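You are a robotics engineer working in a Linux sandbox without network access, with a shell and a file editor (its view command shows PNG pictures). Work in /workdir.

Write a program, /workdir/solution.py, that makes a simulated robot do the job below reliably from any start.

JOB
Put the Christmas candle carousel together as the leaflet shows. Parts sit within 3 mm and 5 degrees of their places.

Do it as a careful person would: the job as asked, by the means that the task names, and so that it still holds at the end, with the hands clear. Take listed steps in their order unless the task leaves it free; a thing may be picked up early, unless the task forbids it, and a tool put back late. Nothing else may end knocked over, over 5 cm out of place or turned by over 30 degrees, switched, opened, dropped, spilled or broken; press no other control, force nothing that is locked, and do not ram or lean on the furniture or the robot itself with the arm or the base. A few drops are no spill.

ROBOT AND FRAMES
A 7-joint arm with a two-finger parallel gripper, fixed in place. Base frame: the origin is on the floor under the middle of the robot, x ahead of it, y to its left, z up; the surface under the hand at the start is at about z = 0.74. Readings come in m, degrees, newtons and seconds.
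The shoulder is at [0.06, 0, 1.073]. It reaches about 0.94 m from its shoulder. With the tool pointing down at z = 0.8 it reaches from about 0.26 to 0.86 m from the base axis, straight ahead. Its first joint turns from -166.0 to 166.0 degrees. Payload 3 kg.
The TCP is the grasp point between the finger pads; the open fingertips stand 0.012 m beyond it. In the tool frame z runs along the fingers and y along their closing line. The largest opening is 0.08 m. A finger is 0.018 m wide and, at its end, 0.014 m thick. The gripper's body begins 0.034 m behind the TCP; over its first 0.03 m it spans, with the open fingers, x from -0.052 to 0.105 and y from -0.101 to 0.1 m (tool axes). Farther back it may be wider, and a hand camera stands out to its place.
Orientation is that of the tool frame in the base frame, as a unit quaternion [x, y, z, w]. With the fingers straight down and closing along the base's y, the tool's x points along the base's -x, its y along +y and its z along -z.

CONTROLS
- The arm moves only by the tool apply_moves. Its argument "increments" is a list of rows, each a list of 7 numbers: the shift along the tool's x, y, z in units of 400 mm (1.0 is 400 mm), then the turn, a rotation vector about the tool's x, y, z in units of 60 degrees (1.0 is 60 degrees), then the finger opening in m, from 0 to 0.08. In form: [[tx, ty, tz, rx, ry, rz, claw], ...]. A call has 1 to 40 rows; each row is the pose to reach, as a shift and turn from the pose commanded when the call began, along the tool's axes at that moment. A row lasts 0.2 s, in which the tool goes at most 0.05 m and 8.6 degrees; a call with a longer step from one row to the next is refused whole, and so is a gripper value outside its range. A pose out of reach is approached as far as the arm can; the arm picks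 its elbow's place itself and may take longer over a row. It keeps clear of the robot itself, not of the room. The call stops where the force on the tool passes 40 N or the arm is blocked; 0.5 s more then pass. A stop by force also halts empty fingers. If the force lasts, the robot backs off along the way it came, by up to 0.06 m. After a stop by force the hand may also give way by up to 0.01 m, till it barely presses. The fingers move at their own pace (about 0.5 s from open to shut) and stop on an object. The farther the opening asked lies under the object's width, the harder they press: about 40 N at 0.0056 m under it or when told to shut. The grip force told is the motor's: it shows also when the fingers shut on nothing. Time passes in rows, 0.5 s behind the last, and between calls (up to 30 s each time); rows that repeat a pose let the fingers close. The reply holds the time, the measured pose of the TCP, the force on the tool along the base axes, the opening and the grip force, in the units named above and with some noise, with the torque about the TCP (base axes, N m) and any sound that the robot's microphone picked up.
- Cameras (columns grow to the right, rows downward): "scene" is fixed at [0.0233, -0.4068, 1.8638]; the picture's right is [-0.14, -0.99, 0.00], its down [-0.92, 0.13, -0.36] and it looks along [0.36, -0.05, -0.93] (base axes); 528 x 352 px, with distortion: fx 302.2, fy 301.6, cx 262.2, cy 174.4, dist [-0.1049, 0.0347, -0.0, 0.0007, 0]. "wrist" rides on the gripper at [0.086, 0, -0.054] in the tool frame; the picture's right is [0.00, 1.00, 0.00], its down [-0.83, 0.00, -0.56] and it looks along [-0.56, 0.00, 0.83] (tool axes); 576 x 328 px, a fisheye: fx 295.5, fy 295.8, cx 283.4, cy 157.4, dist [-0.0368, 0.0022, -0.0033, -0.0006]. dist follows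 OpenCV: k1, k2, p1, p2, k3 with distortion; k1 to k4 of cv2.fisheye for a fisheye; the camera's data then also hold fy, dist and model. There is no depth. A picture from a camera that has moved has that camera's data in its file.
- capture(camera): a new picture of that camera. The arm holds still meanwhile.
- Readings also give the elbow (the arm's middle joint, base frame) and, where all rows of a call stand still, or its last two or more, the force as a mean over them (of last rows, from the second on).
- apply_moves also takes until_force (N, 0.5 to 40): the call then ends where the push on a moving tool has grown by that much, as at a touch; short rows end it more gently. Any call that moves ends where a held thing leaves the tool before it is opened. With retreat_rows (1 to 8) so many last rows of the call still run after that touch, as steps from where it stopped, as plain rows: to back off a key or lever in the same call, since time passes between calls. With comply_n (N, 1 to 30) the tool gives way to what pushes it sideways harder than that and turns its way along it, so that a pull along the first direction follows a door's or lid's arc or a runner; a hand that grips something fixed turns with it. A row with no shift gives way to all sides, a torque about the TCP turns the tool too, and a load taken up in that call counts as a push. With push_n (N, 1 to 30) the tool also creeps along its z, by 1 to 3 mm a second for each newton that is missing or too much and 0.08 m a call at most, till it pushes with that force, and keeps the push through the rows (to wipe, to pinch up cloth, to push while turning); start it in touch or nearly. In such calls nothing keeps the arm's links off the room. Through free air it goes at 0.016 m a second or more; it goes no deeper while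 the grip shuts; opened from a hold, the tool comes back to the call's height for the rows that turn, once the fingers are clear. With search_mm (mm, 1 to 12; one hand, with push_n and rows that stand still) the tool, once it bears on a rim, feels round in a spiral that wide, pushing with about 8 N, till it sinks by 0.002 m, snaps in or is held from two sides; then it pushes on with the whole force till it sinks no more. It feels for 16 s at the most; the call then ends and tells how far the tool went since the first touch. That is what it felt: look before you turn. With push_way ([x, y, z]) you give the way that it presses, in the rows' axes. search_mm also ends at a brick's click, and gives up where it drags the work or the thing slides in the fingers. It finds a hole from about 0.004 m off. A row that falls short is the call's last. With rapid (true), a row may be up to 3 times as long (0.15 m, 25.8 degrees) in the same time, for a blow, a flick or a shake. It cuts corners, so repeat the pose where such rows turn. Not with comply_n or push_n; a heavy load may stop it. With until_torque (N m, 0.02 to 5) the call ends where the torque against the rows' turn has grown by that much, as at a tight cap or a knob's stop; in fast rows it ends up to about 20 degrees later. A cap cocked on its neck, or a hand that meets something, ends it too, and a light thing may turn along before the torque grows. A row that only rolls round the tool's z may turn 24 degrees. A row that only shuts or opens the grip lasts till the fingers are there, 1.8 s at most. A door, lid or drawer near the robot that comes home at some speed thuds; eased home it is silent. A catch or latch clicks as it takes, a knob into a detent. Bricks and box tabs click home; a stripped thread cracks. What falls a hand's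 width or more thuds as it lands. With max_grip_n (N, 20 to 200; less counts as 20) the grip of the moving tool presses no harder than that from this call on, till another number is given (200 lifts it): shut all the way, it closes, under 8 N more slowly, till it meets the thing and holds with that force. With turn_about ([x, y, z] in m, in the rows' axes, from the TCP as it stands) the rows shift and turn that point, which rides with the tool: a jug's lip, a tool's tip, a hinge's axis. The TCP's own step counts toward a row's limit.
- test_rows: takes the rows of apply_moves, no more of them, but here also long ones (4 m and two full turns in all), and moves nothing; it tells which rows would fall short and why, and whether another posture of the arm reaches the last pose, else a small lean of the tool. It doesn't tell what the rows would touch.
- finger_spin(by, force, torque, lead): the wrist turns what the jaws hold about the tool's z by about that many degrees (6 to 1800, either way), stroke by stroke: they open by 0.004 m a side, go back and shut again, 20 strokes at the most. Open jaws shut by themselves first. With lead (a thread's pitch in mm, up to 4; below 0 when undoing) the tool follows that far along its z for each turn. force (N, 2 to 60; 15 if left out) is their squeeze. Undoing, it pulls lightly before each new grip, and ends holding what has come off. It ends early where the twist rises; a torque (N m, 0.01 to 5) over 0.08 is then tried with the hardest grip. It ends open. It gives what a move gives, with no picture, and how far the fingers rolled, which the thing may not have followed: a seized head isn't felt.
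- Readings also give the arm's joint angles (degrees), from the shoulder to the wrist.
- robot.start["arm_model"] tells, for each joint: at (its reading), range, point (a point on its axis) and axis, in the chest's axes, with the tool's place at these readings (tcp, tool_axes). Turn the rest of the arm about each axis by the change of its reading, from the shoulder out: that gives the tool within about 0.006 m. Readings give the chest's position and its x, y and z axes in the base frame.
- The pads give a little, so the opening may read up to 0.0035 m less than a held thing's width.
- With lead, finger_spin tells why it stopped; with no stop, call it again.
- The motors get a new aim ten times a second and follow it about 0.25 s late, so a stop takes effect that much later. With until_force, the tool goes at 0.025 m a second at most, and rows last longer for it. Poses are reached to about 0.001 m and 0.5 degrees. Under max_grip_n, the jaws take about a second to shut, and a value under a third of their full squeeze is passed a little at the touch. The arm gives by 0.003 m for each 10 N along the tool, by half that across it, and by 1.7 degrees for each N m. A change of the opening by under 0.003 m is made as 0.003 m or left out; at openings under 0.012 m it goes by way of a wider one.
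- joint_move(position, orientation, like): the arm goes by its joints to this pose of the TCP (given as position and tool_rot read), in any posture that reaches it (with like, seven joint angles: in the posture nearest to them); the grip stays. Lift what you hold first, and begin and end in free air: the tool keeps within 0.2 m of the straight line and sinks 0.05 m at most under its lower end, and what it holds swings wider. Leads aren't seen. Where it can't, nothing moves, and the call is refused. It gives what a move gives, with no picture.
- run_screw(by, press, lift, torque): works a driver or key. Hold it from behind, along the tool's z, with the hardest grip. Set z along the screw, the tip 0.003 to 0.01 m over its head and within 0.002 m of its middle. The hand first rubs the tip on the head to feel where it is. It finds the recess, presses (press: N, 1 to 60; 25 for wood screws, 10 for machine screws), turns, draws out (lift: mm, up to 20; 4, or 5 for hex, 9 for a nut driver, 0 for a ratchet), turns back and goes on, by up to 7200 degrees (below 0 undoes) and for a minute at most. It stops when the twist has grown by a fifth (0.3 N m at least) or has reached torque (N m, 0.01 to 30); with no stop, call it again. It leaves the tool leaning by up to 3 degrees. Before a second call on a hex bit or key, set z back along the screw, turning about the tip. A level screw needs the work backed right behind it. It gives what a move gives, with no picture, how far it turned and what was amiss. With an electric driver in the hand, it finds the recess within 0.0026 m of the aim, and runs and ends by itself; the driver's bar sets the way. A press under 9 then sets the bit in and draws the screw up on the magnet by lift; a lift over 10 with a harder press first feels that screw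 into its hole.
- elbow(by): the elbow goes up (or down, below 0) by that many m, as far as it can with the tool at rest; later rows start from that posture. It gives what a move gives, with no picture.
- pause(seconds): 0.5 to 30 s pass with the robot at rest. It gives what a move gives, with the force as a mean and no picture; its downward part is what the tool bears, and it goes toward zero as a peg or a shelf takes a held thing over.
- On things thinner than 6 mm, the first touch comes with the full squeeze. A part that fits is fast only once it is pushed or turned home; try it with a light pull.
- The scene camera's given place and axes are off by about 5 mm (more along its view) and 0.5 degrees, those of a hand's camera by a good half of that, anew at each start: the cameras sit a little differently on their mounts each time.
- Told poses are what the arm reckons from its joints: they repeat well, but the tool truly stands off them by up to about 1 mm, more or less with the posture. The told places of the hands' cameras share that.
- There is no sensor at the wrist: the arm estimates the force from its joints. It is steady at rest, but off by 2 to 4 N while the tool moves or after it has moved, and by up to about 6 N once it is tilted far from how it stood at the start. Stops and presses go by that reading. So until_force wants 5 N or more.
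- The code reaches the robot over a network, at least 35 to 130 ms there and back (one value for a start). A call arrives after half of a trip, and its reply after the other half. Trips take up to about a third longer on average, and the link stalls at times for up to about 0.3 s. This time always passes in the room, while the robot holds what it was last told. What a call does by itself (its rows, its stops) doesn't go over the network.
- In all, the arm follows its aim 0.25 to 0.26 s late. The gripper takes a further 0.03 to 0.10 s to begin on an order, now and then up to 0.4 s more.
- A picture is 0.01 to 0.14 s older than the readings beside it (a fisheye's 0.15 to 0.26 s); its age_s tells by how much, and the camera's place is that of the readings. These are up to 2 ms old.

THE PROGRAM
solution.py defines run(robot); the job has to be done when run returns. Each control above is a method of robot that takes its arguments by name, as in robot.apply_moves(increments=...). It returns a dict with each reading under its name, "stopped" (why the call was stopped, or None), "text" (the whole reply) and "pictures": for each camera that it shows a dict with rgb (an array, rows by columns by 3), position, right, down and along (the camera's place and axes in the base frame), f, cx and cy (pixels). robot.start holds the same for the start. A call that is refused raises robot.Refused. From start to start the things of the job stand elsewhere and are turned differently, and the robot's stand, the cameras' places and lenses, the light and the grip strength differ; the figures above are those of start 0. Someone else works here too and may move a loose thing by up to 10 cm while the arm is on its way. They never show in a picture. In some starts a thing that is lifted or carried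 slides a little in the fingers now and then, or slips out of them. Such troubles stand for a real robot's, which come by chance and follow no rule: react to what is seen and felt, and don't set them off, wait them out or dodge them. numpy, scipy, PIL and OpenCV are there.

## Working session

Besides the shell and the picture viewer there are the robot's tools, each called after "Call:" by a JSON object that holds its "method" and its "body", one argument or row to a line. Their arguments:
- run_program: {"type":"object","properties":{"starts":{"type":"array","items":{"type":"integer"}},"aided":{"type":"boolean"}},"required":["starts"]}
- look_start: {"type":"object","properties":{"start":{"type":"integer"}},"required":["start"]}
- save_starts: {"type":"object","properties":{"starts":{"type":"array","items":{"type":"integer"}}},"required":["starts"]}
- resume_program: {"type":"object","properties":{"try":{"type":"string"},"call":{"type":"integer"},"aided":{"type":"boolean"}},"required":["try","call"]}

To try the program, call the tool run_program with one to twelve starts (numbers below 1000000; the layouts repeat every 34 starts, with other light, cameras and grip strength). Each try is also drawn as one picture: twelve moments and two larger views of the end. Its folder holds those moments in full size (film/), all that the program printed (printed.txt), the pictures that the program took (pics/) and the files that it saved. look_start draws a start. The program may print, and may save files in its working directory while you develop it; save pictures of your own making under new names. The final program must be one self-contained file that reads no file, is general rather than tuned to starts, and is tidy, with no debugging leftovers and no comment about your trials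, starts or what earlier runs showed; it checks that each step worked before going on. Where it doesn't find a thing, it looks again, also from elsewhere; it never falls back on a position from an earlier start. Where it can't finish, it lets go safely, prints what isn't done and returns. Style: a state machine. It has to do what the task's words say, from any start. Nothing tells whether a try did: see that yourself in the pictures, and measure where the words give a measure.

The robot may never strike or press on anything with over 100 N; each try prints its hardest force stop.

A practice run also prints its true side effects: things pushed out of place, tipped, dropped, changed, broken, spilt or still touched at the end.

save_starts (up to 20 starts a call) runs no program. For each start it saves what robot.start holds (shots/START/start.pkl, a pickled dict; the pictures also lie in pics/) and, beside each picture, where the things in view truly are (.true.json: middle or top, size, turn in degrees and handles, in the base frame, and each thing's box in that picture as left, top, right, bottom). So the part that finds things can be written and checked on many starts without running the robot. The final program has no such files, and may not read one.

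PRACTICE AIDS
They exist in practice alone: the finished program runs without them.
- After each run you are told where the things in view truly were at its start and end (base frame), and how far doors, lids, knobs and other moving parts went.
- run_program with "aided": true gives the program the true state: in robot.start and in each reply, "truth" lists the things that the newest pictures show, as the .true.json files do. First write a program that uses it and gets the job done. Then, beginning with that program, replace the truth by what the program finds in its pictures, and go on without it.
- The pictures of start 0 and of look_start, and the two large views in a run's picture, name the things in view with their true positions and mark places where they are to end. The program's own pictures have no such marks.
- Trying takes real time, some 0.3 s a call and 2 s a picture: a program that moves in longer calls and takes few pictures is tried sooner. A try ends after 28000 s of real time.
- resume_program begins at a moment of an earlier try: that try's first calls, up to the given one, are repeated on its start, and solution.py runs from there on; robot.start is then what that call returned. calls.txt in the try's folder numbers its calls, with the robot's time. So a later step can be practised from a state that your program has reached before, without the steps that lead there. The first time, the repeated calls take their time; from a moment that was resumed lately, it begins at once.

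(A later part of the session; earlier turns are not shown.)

```bash
cd /workdir && cat src/i_job.py
```

```text
# ---------------------------------------------------------------- the job

class Job:
    """A state machine: each state is a method that returns the next one."""

    PATIENCE, ROUNDS = 8, 80
    # Where each try at a seat aims, in mm along and across the camera's view.
    NUDGES = ((0, 0), (0, 0), (0.8, 0), (-0.8, 0), (1.7, 0), (-1.7, 0), (0, 0.7), (0, -0.7), (2.7, 0), (-2.7, 0))

    def __init__(self, robot):
        self.robot, self.arm = robot, Arm(robot)
        self.scene = View(robot.start["pictures"]["scene"])
        self.bench = Bench(table_top([self.scene]))
        self.planner = Planner(self.arm.kinematics, self.bench)
        self.mount = inverse(self.arm.tool) @ View.told(robot.start["pictures"]["wrist"])
        self.centred = False
        self.plan = self.held = None
        self.pokes = self.rounds = 0
        self.destination = self.arm.tool
        self.random = np.random.default_rng(0)

    @property
    def troubles(self):
        """How often things went wrong since a part was last seated."""
        return len(self.planner.mishaps)

    def run(self, state):
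        while state:
            try:
                state = state()
            except (Trouble, self.robot.Refused, ValueError, IndexError) as trouble:
                print(f"{state.__name__}: {trouble}")
                log(__import__("traceback").format_exc()[-700:]) if isinstance(trouble, (ValueError, IndexError)) else 0
                self.planner.mishaps.append(self.destination)
                state = None if state == self.finish else self.finish if self.troubles > self.PATIENCE + 3 else self.recover
        for step in STEPS:
            count = sum(seat not in self.bench.seated for seat in step)
            if count:
                print(f"Not done: {count} x {' or '.join(step[0].names)} on the {step[0].carrier}")

    # ---- looking

    def look(self):
        self.arm.rest()
        picture = self.robot.capture(camera="wrist")["pictures"]["wrist"]
        view = View(picture, self.arm.tool @ self.mount, self.arm.tool, self.arm.opening, 1.5 if self.bench.bodies else 4, self.bench.table)
        if self.held is not None:
            self.check_grip()
            view.hand.append(Body(self.plan.part.name, self.plan.part.shape, view.tool @ self.held))
        return view

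    def overlook(self, point, yaw=0):
        """A view of a point on the table from high above."""
        shoulder, height = self.arm.kinematics.shoulder, 0.39 if self.held is None else 0.47
        bearing, distance = heading(point[:2] - shoulder[:2]), np.linalg.norm(point[:2] - shoulder[:2])
        for limit in (0.56, 0.5, 0.44):
            radius = np.clip(distance, 0.44, limit) if yaw else np.clip(distance - 0.12, 0.33, limit)
            axes = hand_axes(bearing + yaw, -20 if yaw else np.clip(np.degrees(np.arctan2(distance - radius, height)) - 29, -22, 15))
            eye = shoulder * (1, 1, 0) + radius * toward(bearing) + (TABLE + height) * Z
            tool = pose(eye - axes @ self.mount[:3, 3], axes)
            joints, strain = self.arm.kinematics.postures([tool])
            if np.isfinite(strain[0]):
                break
        self.travel(tool, joints[0], TABLE + 0.29)
        return self.look()

    def look_round(self, point, spread=0.13):
        left = np.cross(Z, unit(point * (1, 1, 0)))
        return [self.overlook(point + side * left + self.jitter()) for side in (-spread, spread)]

    def tour(self):
        """Views of the whole table."""
        table = self.bench.table
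        middle, along = table.mean(0), unit(max(np.diff(table, axis=0), key=np.linalg.norm))
        back = along[::-1] * (1, -1) * np.sign(along[::-1] * (1, -1) @ middle)
        front, left = middle + back * ((table - middle) @ back).min(), back[::-1] * (-1, 1)
        stations = ((0.3, 0.14, 0), (0.42, 0.38, 0), (0.14, 0.38, 0), (-0.14, 0.38, 0), (-0.42, 0.38, 0),
                    (-0.3, 0.14, 0), (-0.1, 0.22, -85), (0.1, 0.22, 85))
        return [self.overlook(front + side * left + depth * back + self.jitter()[:2], yaw) for side, depth, yaw in stations]

    def jitter(self):
        """Makes a repeated look come from elsewhere."""
        return self.random.uniform(-0.025, 0.025, 3) * min(self.troubles, 3)

    def expect(self, views, body):
        if not self.bench.locate(views, body):
            if body in self.bench.loose(*GRIPS):
                self.bench.bodies.remove(body)
            raise Trouble(f"the {body.name} is not where it was")

    def check_grip(self):
        if self.held is not None and self.arm.opening < 0.4 * self.plan.grip.width:
            self.held = self.bench.in_hand = None
            raise Trouble(f"the {self.plan.part.name} has left the fingers")

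    def measure_hold(self, view):
        """Finds how the part lies in the fingers now. One view tells little of a slim part's depth, so a slide has to be plain."""
        load = view.hand[-1]
        expected = best = load.pose
        upright = pose(view.tool[:3, 3], hand_axes(heading(view.tool[:3, 1]) - 90))
        quality = max(0.2, agreement([view], load, self.bench.bodies))
        pitch, plain = (1, 0.06) if load.name in PERIODS else (0.03, 0.1)
        usual = (0.08 if load.name in ("singer", "snowman") else 0.6, 0.3 if self.centred else 2, 0.6, 0.7, pitch, 0.5)
        notes = [quality] #dev
        for slack, tries, gain in ((usual, 1, 0.02), ((1, 0.3, 3, 0.7, 0.03, 0.5), 4, plain), ((3, 0.5, 3, 2, 6, 1), 8, 1.2 * plain)):
            load.expect(expected, slack, upright)
            result = refit([view], load, self.bench.bodies, 0.75, tries)
            notes.append(result) #dev
            if result > quality + gain:
                best, quality = load.pose, result
        load.pose = best
        change = inverse(view.tool) @ best @ inverse(self.held)
        log("hold", change[:3, 3] / MM, np.degrees(spin_of(change)), np.array(notes + [0]), 'foot', (change @ self.held - self.held)[:3, 3] / MM, self.arm.opening / MM)
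        if not self.centred and quality > 0.7:
            # The fingers centre what they hold, so a sideways offset is the camera's.
            centring, self.centred = pose(-change[1, 3] * Y), True
            self.mount, change = centring @ self.mount, centring @ change
        self.held = change @ self.held
        self.plan.part.pose = load.pose = view.tool @ self.held

    # ---- moving

    def travel(self, goal, joints, floor=TABLE + 0.12):
        load = np.zeros((0, 3)) if self.held is None else place(self.held, self.plan.part.shape.points[::5])
        self.destination = goal
        for _ in range(3):
            up, stops, down = self.planner.route((self.arm.aim, self.arm.joints), (goal, joints), load, floor)
            self.arm.move(*up[1:])
            # The arm picks its own posture on the way up, and the route holds only for the one foreseen.
            if np.abs(self.arm.joints - stops[0][1]).max() < 12:
                break
        for stop in stops[1:]:
            self.arm.jump(*stop)
        self.arm.move(*down[1:], until_force=15)

    def target(self, height=0.0):
        """The tool's pose with the held part that high above its goal."""
        goal = self.plan.goal
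        if self.plan.seat:
            return self.bench.carrier(self.plan.seat).pose @ shifted(goal, height * Z) @ inverse(self.held)
        return shifted(goal, height * Z) @ inverse(self.held)

    def height(self):
        return (self.arm.tool - self.target())[2, 3]

    def lower(self, height, step, force):
        """Goes straight down to that height above the goal, or till the part bears on something."""
        way = self.target(height)[2, 3] - self.arm.aim[2, 3]
        if way < 0:
            self.arm.glide(shifted(self.arm.aim, way * Z), step=step, until_force=force)
        log("lower", force, (self.arm.tool - self.target())[:3, 3] / MM, self.arm.force, bool(self.arm.stopped))

    def let_go(self):
        self.arm.fingers(max(self.arm.opening, self.plan.grip.width) + PLAY, 3)
        self.plan.part.pose, self.held, self.bench.in_hand = self.arm.tool @ self.held, None, None
        self.bench.bodies.append(self.plan.part)
        self.arm.move(stand_off(self.arm.aim), step=0.015)

    def shove(self, body, grip, motions):
        """Grips a thing where it stands and takes it, with all that is on it, through some motions; all in its own frame."""
        above = stand_off(body.pose @ grip)
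        self.arm.fingers(0.04)
        self.travel(above, self.arm.kinematics.postures([above])[0][0])
        self.expect([self.look()], body)
        self.arm.move(body.pose @ grip, until_force=10)
        self.arm.fingers(0.014, 4)
        if self.arm.opening > 0.026:
            raise Trouble(f"the fingers missed the {body.name}")
        self.arm.move(*(body.pose @ motion @ grip for motion in motions), step=0.006)
        self.arm.fingers(0.034, 3)
        self.arm.move(stand_off(self.arm.aim), step=0.015)
        self.bench.move(body, body.pose @ motions[-1] @ inverse(body.pose))
        self.expect([self.look()], body)
        return self.choose

    def adopt(self, plan):
        if np.isinf(plan.cost):
            raise Trouble(f"there is no way to handle the {plan.part.name}")
        self.plan, self.pokes = plan, 0
        if plan.seat:
            self.plan = plan._replace(goal=inverse(self.bench.carrier(plan.seat).pose) @ plan.goal)
        log("PLAN", plan.part.name, plan.part.centre, plan.cost, 'seat' if plan.seat else 'TABLE', plan.grip.after[:3, 3] / MM, 'lean', np.degrees(np.arcsin(-0.999 * plan.grip.after[2, 0])), 'roll', apart(plan.grip.before, plan.grip.after)[1], plan.pick_joints, plan.goal_joints)
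        return self.approach if self.held is None else self.carry

    def find_again(self, part):
        self.bench.bodies.remove(part)
        self.bench.review(self.look_round(part.centre))
        log("found", [(body.centre, Rotation.from_matrix(body.pose[:3, :3]).as_euler("xyz", True).round()) for body in self.bench.bodies[-1:]])
        return self.choose

    # ---- states

    def survey(self):
        """Finds the table and all on it, and fits the camera's place on the hand."""
        bench, shoulder = self.bench, self.arm.kinematics.shoulder[:2]
        views = [self.overlook(shoulder + 0.48 * unit(bench.table.mean(0) - shoulder))]
        bench.table = table_top([self.scene] + views)
        views += self.tour()
        bench.table = table_top(views)
        for view in views:
            view.table = bench.table
        for _ in range(2):
            bench.bodies = []
            bench.seek(views)
            standing = [body for body in bench.named("base", *GRIPS) if body.name != "vane" and body.pose[2, 2] > 0.99]
            for body in standing:
                body.expect(pose((*body.position[:2], 0), turn(Z, heading(body.pose[:3, 0]))) @ resting(body.shape, *RESTS[body.name][0]),
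                            (5, 5, 0.01, 0.01, 0.01, 8))
            self.mount = self.mount @ fit(views, standing, bench.bodies, (5, 3, 2), (4, 4, 4, 0.5, 0.5, 0.5))
        log("survey", len(bench.bodies), self.mount[:3, 3] / MM, min(agreement(views, b, bench.bodies) for b in bench.bodies))
        return self.choose

    def choose(self):
        """Makes room where that is needed, and otherwise plans the next part of the leaflet."""
        bench, planner, seats = self.bench, self.planner, self.bench.open_seats()
        self.rounds += 1
        if self.troubles > self.PATIENCE or self.rounds > self.ROUNDS:
            return self.finish
        if not seats:
            return self.inspect
        names = [name for name in seats[0].names if bench.loose(name)]
        if not names or not bench.named(seats[0].carrier):
            raise Trouble(f"not in sight: {', '.join(bench.missing())}")
        for part in filter(planner.crowded, bench.loose(*GRIPS)):
            plan = planner.detour(part)
            if np.isfinite(plan.cost) and self.troubles < 4:
                return self.adopt(plan)
        if planner.base_shift().any() and self.troubles < 4:
            return self.pull
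        if seats[0] in ROTOR["turntable"] and planner.spin_for(seats):
            return self.spin
        return self.adopt(planner.fill(seats, names))

    def pull(self):
        """Draws the base nearer by an empty candle cup."""
        base, shoulder = self.bench.named("base")[0], self.arm.kinematics.shoulder
        cups = [seat.frame for seat in CUPS if seat not in self.bench.seated]
        cup = min(cups, key=lambda frame: np.linalg.norm((base.pose @ frame)[:3, 3] - shoulder))
        log("PULL", self.planner.base_shift() / MM)
        return self.shove(base, cup @ pose(0.018 * Z, hand_axes(180)), [pose(self.planner.base_shift() @ base.pose[:3, :3])])

    def spin(self):
        """Turns the turntable by its shaft till an empty peg faces the arm."""
        turntable, degrees = self.bench.named("turntable")[0], self.planner.spin_for(self.bench.open_seats())
        outward = heading(-local(turntable.pose, self.arm.kinematics.shoulder))
        log("SPIN", degrees)
        return self.shove(turntable, pose(0.128 * Z, hand_axes(outward + 45 - degrees / 2)),
                          [pose(axes=turn(Z, share * degrees)) for share in (0.5, 1)])

    def approach(self):
        """Looks at the part from close by and sets the open fingers round it."""
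        part, grip = self.plan.part, self.plan.grip
        planned = settled(part) @ grip.before
        self.arm.fingers(grip.width + PLAY)
        self.travel(stand_off(planned), self.plan.pick_joints)
        views = [self.look()]
        self.expect(views, part)
        tool = settled(part) @ grip.before
        if np.any(np.greater(apart(planned, tool), (0.01, 10))):
            return self.choose
        self.arm.move(stand_off(tool))
        self.arm.move(tool, step=0.01, until_force=10)
        self.expect(views + [self.look()], part)
        if apart(tool, settled(part) @ grip.before)[0] > 1.5 * MM:
            self.arm.move(settled(part) @ grip.before, step=0.003, until_force=10)
        return self.draw if any(grip is loose for loose in LOOSE_GRIPS) else self.pick

    def draw(self):
        """Draws a vane along the table till the hand can reach it."""
        self.arm.fingers(self.plan.grip.width, 3)
        self.arm.move(shifted(self.arm.aim, (self.plan.goal - self.plan.part.pose)[:3, 3] * (1, 1, 0)), step=0.006, until_force=10)
        self.arm.fingers(self.plan.grip.width + PLAY, 3)
        self.arm.move(stand_off(self.arm.aim), step=0.015)
        return self.find_again(self.plan.part)

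    def pick(self):
        """Grips the part, lifts it and sees how it lies in the fingers."""
        part, grip = self.plan.part, self.plan.grip
        self.arm.fingers(0, 4)
        offset = inverse(self.arm.tool) @ settled(part) @ grip.before
        log("grasp", self.arm.opening / MM, offset[:3, 3] / MM, np.degrees(spin_of(offset)), self.arm.force)
        if not max(0.4 * grip.width, grip.width - 4 * MM) < self.arm.opening < grip.width + 6 * MM:
            raise Trouble(f"the fingers missed the {part.name}")
        self.held = pose(offset[:3, 3] * (1, 0, 1), spin(spin_of(offset) * Y)) @ inverse(grip.after)
        self.bench.bodies.remove(part)
        self.bench.in_hand = part.name
        self.arm.move(shifted(self.arm.aim, 0.05 * Z), step=0.01)
        self.measure_hold(self.look())
        return self.carry

    def carry(self):
        goal = self.target(0.045 + self.plan.seat.depth if self.plan.seat else 0.04)
        self.travel(goal, self.arm.kinematics.solve([goal], [self.plan.goal_joints], 16)[0][0])
        return self.align if self.plan.seat else self.set_down

    def align(self):
        """Comes down to just above the seat, comparing the held part with the carrier on the way."""
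        seat = self.plan.seat
        for gap in (8 * MM, 3 * MM):
            view = self.look()
            self.expect([view], self.bench.carrier(seat))
            self.measure_hold(view)
            ahead = turn(Z, heading(self.arm.tool[:3, 1]) - 90)
            goal = shifted(self.target(seat.depth + gap), ahead @ (*self.NUDGES[self.pokes], 0) * MM)
            if apart(self.arm.aim, goal)[1] > 20:
                raise Trouble(f"the {self.plan.part.name} or its seat has turned")
            self.arm.move(shifted(goal, max(0, self.arm.aim[2, 3] - goal[2, 3]) * Z), goal, step=0.01, degrees=4, rest=1)
        return self.push

    def push(self):
        """Feels whether the part enters, and only then presses it home."""
        depth = self.plan.seat.depth
        self.lower(depth - 8 * MM, 1.2 * MM, 6)
        if self.height() < depth - 4.5 * MM:
            for force, gap in ((7, 0.8 * MM), (16, 1.4 * MM), (28, 2.8 * MM)):
                self.lower(-force * 0.5 * MM, 2 * MM, force)
                if self.height() < gap:
                    return self.release
        self.pokes += 1
        self.arm.move(shifted(self.arm.aim, (depth + 0.02 - self.height()) * Z), step=0.006)
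        if self.pokes == len(self.NUDGES):
            raise Trouble(f"the {self.plan.part.name} does not go in")
        return self.align

    def release(self):
        """Lets go and sees whether the part sits."""
        seat, part = self.plan.seat, self.plan.part
        self.let_go()
        part.pose, self.bench.seated[seat] = self.bench.carrier(seat).pose @ self.plan.goal, part
        views = [self.look()]
        self.bench.locate(views, self.bench.carrier(seat))
        if not self.bench.confirm(views, seat):
            raise Trouble(f"the {part.name} does not sit")
        if seat.carrier != "hub":
            # The base stands on the table, so a height that it seems to have is the camera's error.
            self.mount = shifted(self.mount, 0.4 * (self.bench.named("base")[0].position[2] - TABLE) * Z)
        log("SEATED", part.name, "pokes", self.pokes, self.mount[2, 3] / MM)
        self.planner.mishaps.clear()
        return self.choose

    def set_down(self):
        self.measure_hold(self.look())
        self.arm.move(self.target(0.012), step=0.01)
        self.lower(0, 2 * MM, 6)
        self.let_go()
        return self.find_again(self.plan.part)

    def recover(self):
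        """Backs away and looks at how things are now, near by at first and then all over the table."""
        self.arm.rest()
        spot = self.arm.tool[:3, 3]
        self.check_grip()
        if self.held is None and self.arm.claw < self.arm.opening + MM:
            self.arm.fingers(self.arm.opening + PLAY / 2, 3)
        if spot[2] < TABLE + 0.25:
            self.arm.glide(stand_off(self.arm.aim), step=0.015)
        if not self.bench.bodies:
            return self.survey
        self.bench.review(self.look_round(spot))
        if self.bench.missing() or self.troubles % 3 == 0:
            views = self.tour()
            for seat in self.bench.open_seats():
                for part in self.bench.loose(*seat.names):
                    self.bench.bodies.remove(part)
            self.bench.review(views)
        return self.choose if self.held is None else self.reconsider

    def reconsider(self):
        """Plans anew with the part in the hand; after repeated trouble it is laid down, to be gripped afresh."""
        part, seats = self.plan.part, self.bench.open_seats()
        self.measure_hold(self.look())
        hold = [Grip(inverse(self.held), inverse(self.held), self.plan.grip.width, 0.0)]
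        plan = None
        if self.troubles < 3 and seats and part.name in seats[0].names:
            plan = self.planner.best([part], self.planner.seat_goals(seats), hold)
        if plan is None or np.isinf(plan.cost):
            plan = self.planner.best([part], self.planner.table_goals(part), hold)
        return self.adopt(plan)

    def inspect(self):
        self.bench.review(self.look_round(self.bench.named("base")[0].centre, 0.2))
        return self.choose if self.bench.open_seats() else self.finish

    def finish(self):
        """Puts down whatever is still held and lifts the hand clear."""
        if self.held is not None:
            self.arm.glide(shifted(self.arm.aim, (TABLE - self.arm.aim[2, 3]) * Z), step=0.004, until_force=6)
            self.let_go()
        while self.arm.tool[2, 3] < TABLE + 0.27:
            self.arm.move(stand_off(self.arm.aim))


def run(robot):
    job = Job(robot)
    job.run(job.survey)
```

```bash
cd /workdir && cat src/f_kit.py && cat src/g_arm.py
```

```text
# ---------------------------------------------------------------- the leaflet's steps and the state of the work

@dataclass(eq=False)
class Seat:
    """A part's place: its frame on the carrier, how deep the part goes on, and the angle between the turns it may have."""

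    names: tuple
    carrier: str
    frame: np.ndarray
    depth: float
    period: int


STEPS = [[Seat(names, carrier, frame, depth * MM, period) for frame in frames] for names, carrier, frames, depth, period in (
    (("turntable",), "base", ring(0, 1, 0, 22), 52.2, 15),
    (("singer", "snowman"), "turntable", ring(30, 3, 0, 6), 9.4, 15),
    (("post",), "base", ring(62, 4, 0, 18), 15.6, 15),
    (("cross",), "base", ring(0, 1, 0, 123.2), 13.8, 90),
    (("candle",), "base", ring(83, 4, 45, 18), 14.8, 15),
    (("hub",), "turntable", ring(0, 1, 30, 134.7), 14.3, 15),
    (("vane",), "hub", ring(17.5, 6, 0, 23), 16.1, 360),
)]
CUPS, ROTOR = STEPS[4], {"turntable": STEPS[1], "hub": STEPS[6]}


@functools.cache
def carousel_shape(name):
    """The room that the carousel takes once the parts of this name are on."""
    shape, frames = Shape(5), {"base": np.eye(4)}
    for seat, *_ in STEPS:
        frames[seat.names[0]] = frames[seat.carrier] @ seat.frame
        points = place(frames[seat.names[0]], SHAPES[seat.names[0]].points) / MM
        radius = np.linalg.norm(points[:, :2], axis=1).max()
        shape.lathe(WOOD, [(radius, 0), (radius, points[:, 2].max())])
        if name in seat.names:
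            break
    return shape.done()


def turning(point, degrees):
    return turned_about(np.eye(4), point, turn(Z, degrees))


class Bench:
    """What is known of the table: its corners, the things on it, and which of them sit in their seats."""

    def __init__(self, table):
        self.table, self.bodies, self.seated, self.in_hand = table, [], {}, None

    def named(self, *names):
        return [body for body in self.bodies if body.name in names]

    def loose(self, *names):
        return [body for body in self.named(*names) if body not in self.seated.values()]

    def missing(self):
        counts = {name: count - len(self.named(name)) - (name == self.in_hand) for name, count in COUNTS.items()}
        return {name: count for name, count in counts.items() if count > 0}

    def carrier(self, seat):
        return self.named(seat.carrier)[0]

    def open_seats(self):
        """The empty seats of the first step that is not done."""
        empty = ([seat for seat in step if seat not in self.seated] for step in STEPS)
        empty = ([seat for seat in step if seat not in self.seated] for n, step in enumerate(STEPS) if n not in SKIP) #dev
        return next(filter(None, empty), [])

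    def stack(self, body):
        """The body and all that sits on it."""
        return [body] + [rider for seat, part in self.seated.items() if seat.carrier == body.name for rider in self.stack(part)]

    def move(self, body, motion):
        for rider in self.stack(body):
            rider.pose = motion @ rider.pose

    def follow(self, views, body, motions):
        self.move(body, best_move(views_of(body, views, 2) or views[-1:], self.stack(body), self.bodies, motions))

    def unseat(self, body):
        riders = self.stack(body)
        self.seated = {seat: part for seat, part in self.seated.items() if part not in riders}

    def sits(self, body, seat, leeway=1.0):
        offset = inverse(self.carrier(seat).pose @ seat.frame) @ body.pose
        askew = abs(wrap(heading(offset[:3, 0]), seat.period)) if seat.period >= 90 else 0
        return np.linalg.norm(offset[:3, 3]) < 3 * MM * leeway and max(askew, angle(offset[:3, 2], Z)) < 5 * leeway

    def refit(self, views, body, expected, slack, least):
        """Fits a body near a pose and moves what sits on it along; tells whether it is there."""
        known = body.pose
        self.move(body, expected @ inverse(known))
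        body.expect(expected, slack)
        quality = refit(views, body, self.bodies, min(0.62, 1.8 * least))
        fitted, body.pose = body.pose, expected
        self.move(body, (fitted if quality > least else known) @ inverse(expected))
        log("locate", body.name, (place(fitted, body.shape.centre) - place(known, body.shape.centre)) / MM, np.degrees(spin_of(fitted @ inverse(known))), quality)
        return quality > least

    def locate(self, views, body):
        """Fits a body that should be near its known pose; tells whether it is there."""
        if body in self.seated.values():
            return self.locate_rotor(views, body)
        slack = (3, 3, 0.05 if body.name == "candle" else 1, 0.05, 0.05, 4 if body.name in PERIODS else 0.01)
        if body.pose[2, 2] < 0.996 or body.name == "vane":
            slack = (3, 3, 1.5, 4, 3, 3)
        found = self.refit(views, body, settled(body), slack, FOUND if self.stack(body) == [body] else LADEN)
        if body.name == "vane":
            choose_side(views, body, self.bodies)
        return found

    def locate_rotor(self, views, body):
        """Finds how far the turntable or the hub has turned. The turntable lies in the shade, so the base tells where it is."""
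        base, period = self.named("base")[0], PERIODS[body.name] if self.stack(body) == [body] else 360
        if body.name == "turntable" and not self.locate(views, base):
            return False
        slack, least = ((1.5, 1.5, 0.7, 0.2, 0.2), LADEN) if body.name == "hub" else ((0.1, 0.1, 0.1, 0.03, 0.03), SHADED)
        centred = base.pose @ pose(local(base.pose, body.position) * Z, turn(Z, heading(base.pose[:3, :3].T @ body.pose[:3, 0])))
        self.move(body, centred @ inverse(body.pose))
        self.follow(views, body, [turning(body.position, degrees) for degrees in sorted(range(-period // 2, period // 2, 6), key=abs)])
        guesses, best, most = [centred, body.pose][:1 + (apart(centred, body.pose)[1] > 1)], centred, 0.0
        for expected, play in itertools.product(guesses, (4, 0.7)):
            if self.refit(views, body, expected, (*slack, play), least):
                met = sum(evidence(views, rider, self.bodies)[0] for rider in self.stack(body))
                if met > 1.05 * most:
                    best, most = body.pose, met
        self.move(body, best @ inverse(body.pose))
        log("ROTOR", body.name, apart(centred, best)[1]) if apart(centred, best)[1] > 3 else 0
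        return most > 0

    def confirm(self, views, seat):
        """Tells whether a part sits in its seat; if it plainly does not, it counts as loose from now on."""
        body = self.seated[seat]
        home = body.pose
        body.expect(home, (0.5, 0.5, 0.5, 0.3, 0.3, 1))
        usual = refit(views, body, self.bodies, tries=1)
        body.expect(home, (1, 1, 4, 3, 3, 3), home)
        quality = refit(views, body, self.bodies, 0.6)
        leeway = max(1, min(np.linalg.norm(view.eye - body.centre) for view in views) / 0.15)
        astray = quality > max(0.6, usual + 0.2) and not self.sits(body, seat, leeway)
        log("confirm", body.name, (inverse(home) @ body.pose)[:3, 3] / MM, np.degrees(spin_of(inverse(home) @ body.pose)), usual, quality, astray)
        if not astray:
            body.pose = home
        if astray or usual < 0.3 and is_gone(views, body, self.bodies):
            log("UNSEAT", body.name)
            self.unseat(body)
        return seat in self.seated

    def seek(self, views):
        """Looks for all that is missing: as it was laid out, then also on the table's very rim, then as it may have fallen."""
        for rim, kinds in ((0.015, [RESTS]), (-0.01, [RESTS, FALLS])):
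            search = Search(views, self.bodies, self.table, rim) if self.missing() else None
            for rests in kinds:
                for name, count in self.missing().items():
                    if name in rests:
                        self.bodies += search.find(name, count, rests[name])

    def review(self, views):
        """Follows what has moved, and seeks what is no longer where it was."""
        for base in self.named("base"):
            if views_of(base, views) and not self.locate(views, base):
                for reach in (0.125, 0.025):
                    self.follow(views, base, [pose((*shift, 0)) for shift in pixel_grid((-5, -5), (6, 6), 1) * reach / 5])
                self.follow(views, base, [turning(base.position, degrees) for degrees in range(-45, 45, 5)])
                self.locate(views, base)
        for body in self.named(*ROTOR):
            if body in self.seated.values() and views_of(body, views):
                self.locate(views, body)
        done = sum(all(seat in self.seated for seat in step) for step in STEPS[:-1])
        for seat in itertools.chain(*STEPS[max(0, done - 1):]):
            if seat in self.seated and views_of(self.seated[seat], views):
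                self.confirm(views, seat)
        for body in self.loose(*set(SHAPES) - {"base"}):
            met, expected = evidence(views, body, self.bodies)
            if met < FOUND * (expected - 30) and not self.locate(views, body) and is_gone(views, body, self.bodies):
                log("GONE", body.name, body.centre)
                self.bodies.remove(body)
        log("missing", self.missing()) if self.missing() else 0
        self.seek(views)
        for seat in itertools.chain(*STEPS):
            for body in self.loose(*seat.names):
                if seat not in self.seated and self.named(seat.carrier) and self.sits(body, seat):
                    self.seated[seat] = body


# ---------------------------------------------------------------- the arm

class Trouble(Exception):
    """A step did not work out."""


def hand_axes(azimuth, lean=0.0):
    """Fingers down, camera looking toward the azimuth; a positive lean swings the fingers that way."""
    return turn(Z, azimuth) @ turn(Y, -lean) @ np.diag([-1.0, 1.0, -1.0])


class Kinematics:
    """Forward and inverse kinematics for many postures at once; angles in degrees."""

    def __init__(self, start):
        model, chest = start["arm_model"], np.array(start["chest position"])
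        self.zero = np.array(model["at"], float)
        self.low, self.high = np.array(model["range"], float).T
        self.points, self.axes = np.array(model["point"]) + chest, unit(model["axis"])
        self.tool = pose(start["position"], Rotation.from_quat(start["tool_rot"]).as_matrix())
        self.shoulder = self.points[0]

    def forward(self, joints):
        """Tool poses, and a point and the direction of each joint's axis."""
        angles = np.radians(np.atleast_2d(joints) - self.zero)
        frames = np.tile(np.eye(4), (len(angles), 1, 1))
        step, points, axes = frames.copy(), [], []
        for point, axis, a in zip(self.points, self.axes, angles.T[:, :, None, None]):
            points.append(frames[:, :3, :3] @ point + frames[:, :3, 3])
            axes.append(frames[:, :3, :3] @ axis)
            skew = np.cross(np.eye(3), axis)
            step[:, :3, :3] = np.eye(3) + np.sin(a) * skew + (1 - np.cos(a)) * (skew @ skew)
            step[:, :3, 3] = point - step[:, :3, :3] @ point
            frames = frames @ step
        return frames @ self.tool, np.stack(points, 1), np.stack(axes, 1)

    def strain(self, joints):
        """Per joint: how awkward a posture is."""
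        near_limit = np.maximum(0, 1 - np.minimum(joints - self.low, self.high - joints) / (20, 20, 20, 14, 20, 25, 25))
        result = 3 * near_limit ** 2 + (joints / (1e3, 1e3, 50, 1e3, 75, 1e3, 1e3)) ** 2
        result[..., 0] += np.maximum(0, (np.abs(joints[..., 0]) - 105) / 18) ** 2
        result[..., 3] += 3 * np.maximum(0, np.maximum((52 - joints[..., 3]) / 25, (joints[..., 3] - 158) / 14)) ** 2
        result[..., 5] += 0.5 * np.exp(-(joints[..., 5] / 15) ** 2)
        return result

    def solve(self, goals, joints, rounds=36):
        """Postures near the given ones that reach the goals, and their strain (infinite where none does)."""
        goals, joints = np.array(goals), np.array(joints, float)
        low, high, free = self.low + (3, 3, 3, 25, 3, 4, 10), self.high - (4, 4, 4, 4, 4, 4, 10), np.ones(joints.shape)
        for count in range(rounds):
            tools, points, axes = self.forward(joints)
            twists = Rotation.from_matrix(goals[:, :3, :3] @ tools[:, :3, :3].transpose(0, 2, 1)).as_rotvec()
            error = np.hstack([goals[:, :3, 3] - tools[:, :3, 3], 0.3 * twists])
            slopes = np.concatenate([np.cross(axes, tools[:, None, :3, 3] - points), 0.3 * axes], 2) * free[:, :, None]
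            ease = 2 * (self.strain(joints - 0.5) - self.strain(joints + 0.5)) * (count < rounds - 6)
            ease /= np.maximum(1, np.abs(ease).max(1, keepdims=True) / 0.15)
            wanted = error - np.einsum("njk,nj->nk", slopes, ease)
            square = slopes.transpose(0, 2, 1) @ slopes + 2e-4 * np.eye(6)
            step = ease + (slopes @ np.linalg.solve(square, wanted[:, :, None]))[:, :, 0]
            step *= np.minimum(1, 0.4 / (np.abs(step).max(1, keepdims=True) + 1e-9))
            moved = joints + np.degrees(step)
            joints = np.clip(moved, low, high)
            free = (moved > low) & (moved < high)
        return joints, np.where(np.linalg.norm(error, axis=1) < 0.5 * MM, self.strain(joints).sum(1), np.inf)

    def postures(self, goals):
        """The easiest posture for each goal, and its strain."""
        goals = np.array(goals)
        bearing, seeds = heading((goals[:, :3, 3] - self.shoulder).T), []
        roll = wrap(bearing - heading(goals[:, :3, 1].T) + 135) - 45
        for side, pitch in ((0, 25), (-1, 25), (1, 25), (-1, -25), (1, -25)):
            seed = np.tile([60.0 * side, pitch, -65 * side, 130, 1.4 * pitch * side, 50, 0], (len(goals), 1))
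            seed[:, 0] += bearing
            seed[:, 6] = np.clip(roll, self.low[6] + 15, self.high[6] - 15)
            seeds.append(seed)
        joints, strain = self.solve(np.tile(goals, (len(seeds), 1, 1)), np.vstack(seeds))
        best = strain.reshape(len(seeds), -1).argmin(0) * len(goals) + np.arange(len(goals))
        return joints[best], strain[best]


class Arm:
    """Moves the tool to poses in the base frame and keeps the newest readings."""

    def __init__(self, robot):
        self.robot = robot
        self.kinematics = Kinematics(robot.start)
        self.claw = 0.08
        self._read(robot.start)
        self.aim = self.tool

    def _read(self, reply):
        self.tool = pose(reply["position"], Rotation.from_quat(reply["tool_rot"]).as_matrix())
        self.joints = np.array(reply["joint angles"], float)
        self.force = np.array(reply.get("mean force", reply["contact_force"]), float) #dev
        self.opening = reply["width"]
        self.text = reply["text"]
        self.short = "out of reach" in self.text
        self.stopped = reply["stopped"]
        log("HEARD", [line for line in self.text.split("\n") if "sound" in line.lower() or "heard" in line.lower()]) if "sound" in self.text.lower() or "heard" in self.text.lower() else 0
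        if self.stopped or self.short:
            self.aim = self.tool

    def _rows(self, goals, **options):
        steps = [inverse(self.aim) @ goal for goal in goals]
        rows = [[*map(float, step[:3, 3] / 0.4), *map(float, np.degrees(spin_of(step)) / 60), float(self.claw)]
                for step in steps]
        reply = self.robot.apply_moves(increments=rows, **options)
        path, self.aim = [self.aim, *goals], goals[-1]
        self._read(reply)
        if "on the row's line" in self.text:
            self.aim = min(map(self._nearest, path, goals), key=lambda frame: apart(frame, self.tool))

    def _nearest(self, start, end):
        way = (end - start)[:3, 3]
        return between(start, end, np.clip((self.tool - start)[:3, 3] @ way / (way @ way + 1e-12), 0, 1))

    def glide(self, *goals, step=0.042, degrees=7.5, rest=0, **options):
        """Goes through the goals in straight lines; tells whether it got to the last."""
        path = [self.aim]
        for goal in goals:
            start = path[-1]
            distance, bend = apart(start, goal)
            count = max(1, int(np.ceil(max(distance / step, bend / degrees))))
            path += [between(start, goal, (k + 1) / count) for k in range(count)]
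        path = path[1:] + path[-1:] * rest
        for first in range(0, len(path), 40):
            self._rows(path[first:first + 40], **options)
            if self.stopped or self.short:
                return False
        return True

    def move(self, *goals, **options):
        """Like glide, through what should be free air."""
        if goals and not self.glide(*goals, **options):
            raise Trouble(self.stopped or "the pose is out of reach")

    def jump(self, goal, joints):
        """Goes by the joints; a long or sagging way in stages."""
        heights = self.kinematics.forward(np.linspace(self.joints, joints, 9))[0][:, 2, 3]
        length, sag = np.abs((joints - self.joints) / (50, 60, 60, 80, 120, 90, 200)).max(), heights[[0, -1]].min() - heights.min()
        stages = np.linspace(self.joints, joints, 2 + int(length + np.sqrt(sag / 0.012)))[1:]
        for tool, like in zip([*self.kinematics.forward(stages)[0][:-1], goal], stages):
            reply = self.robot.joint_move(position=tool[:3, 3].tolist(), like=like.tolist(),
                                          orientation=Rotation.from_matrix(tool[:3, :3]).as_quat().tolist())
            self.aim = tool
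            self._read(reply)
            if self.stopped:
                raise Trouble(self.stopped)

    def rest(self):
        self._read(self.robot.pause(seconds=0.5))

    def fingers(self, opening, rest=1):
        self.claw = min(0.08, opening)
        self.glide(self.aim, rest=rest)
```

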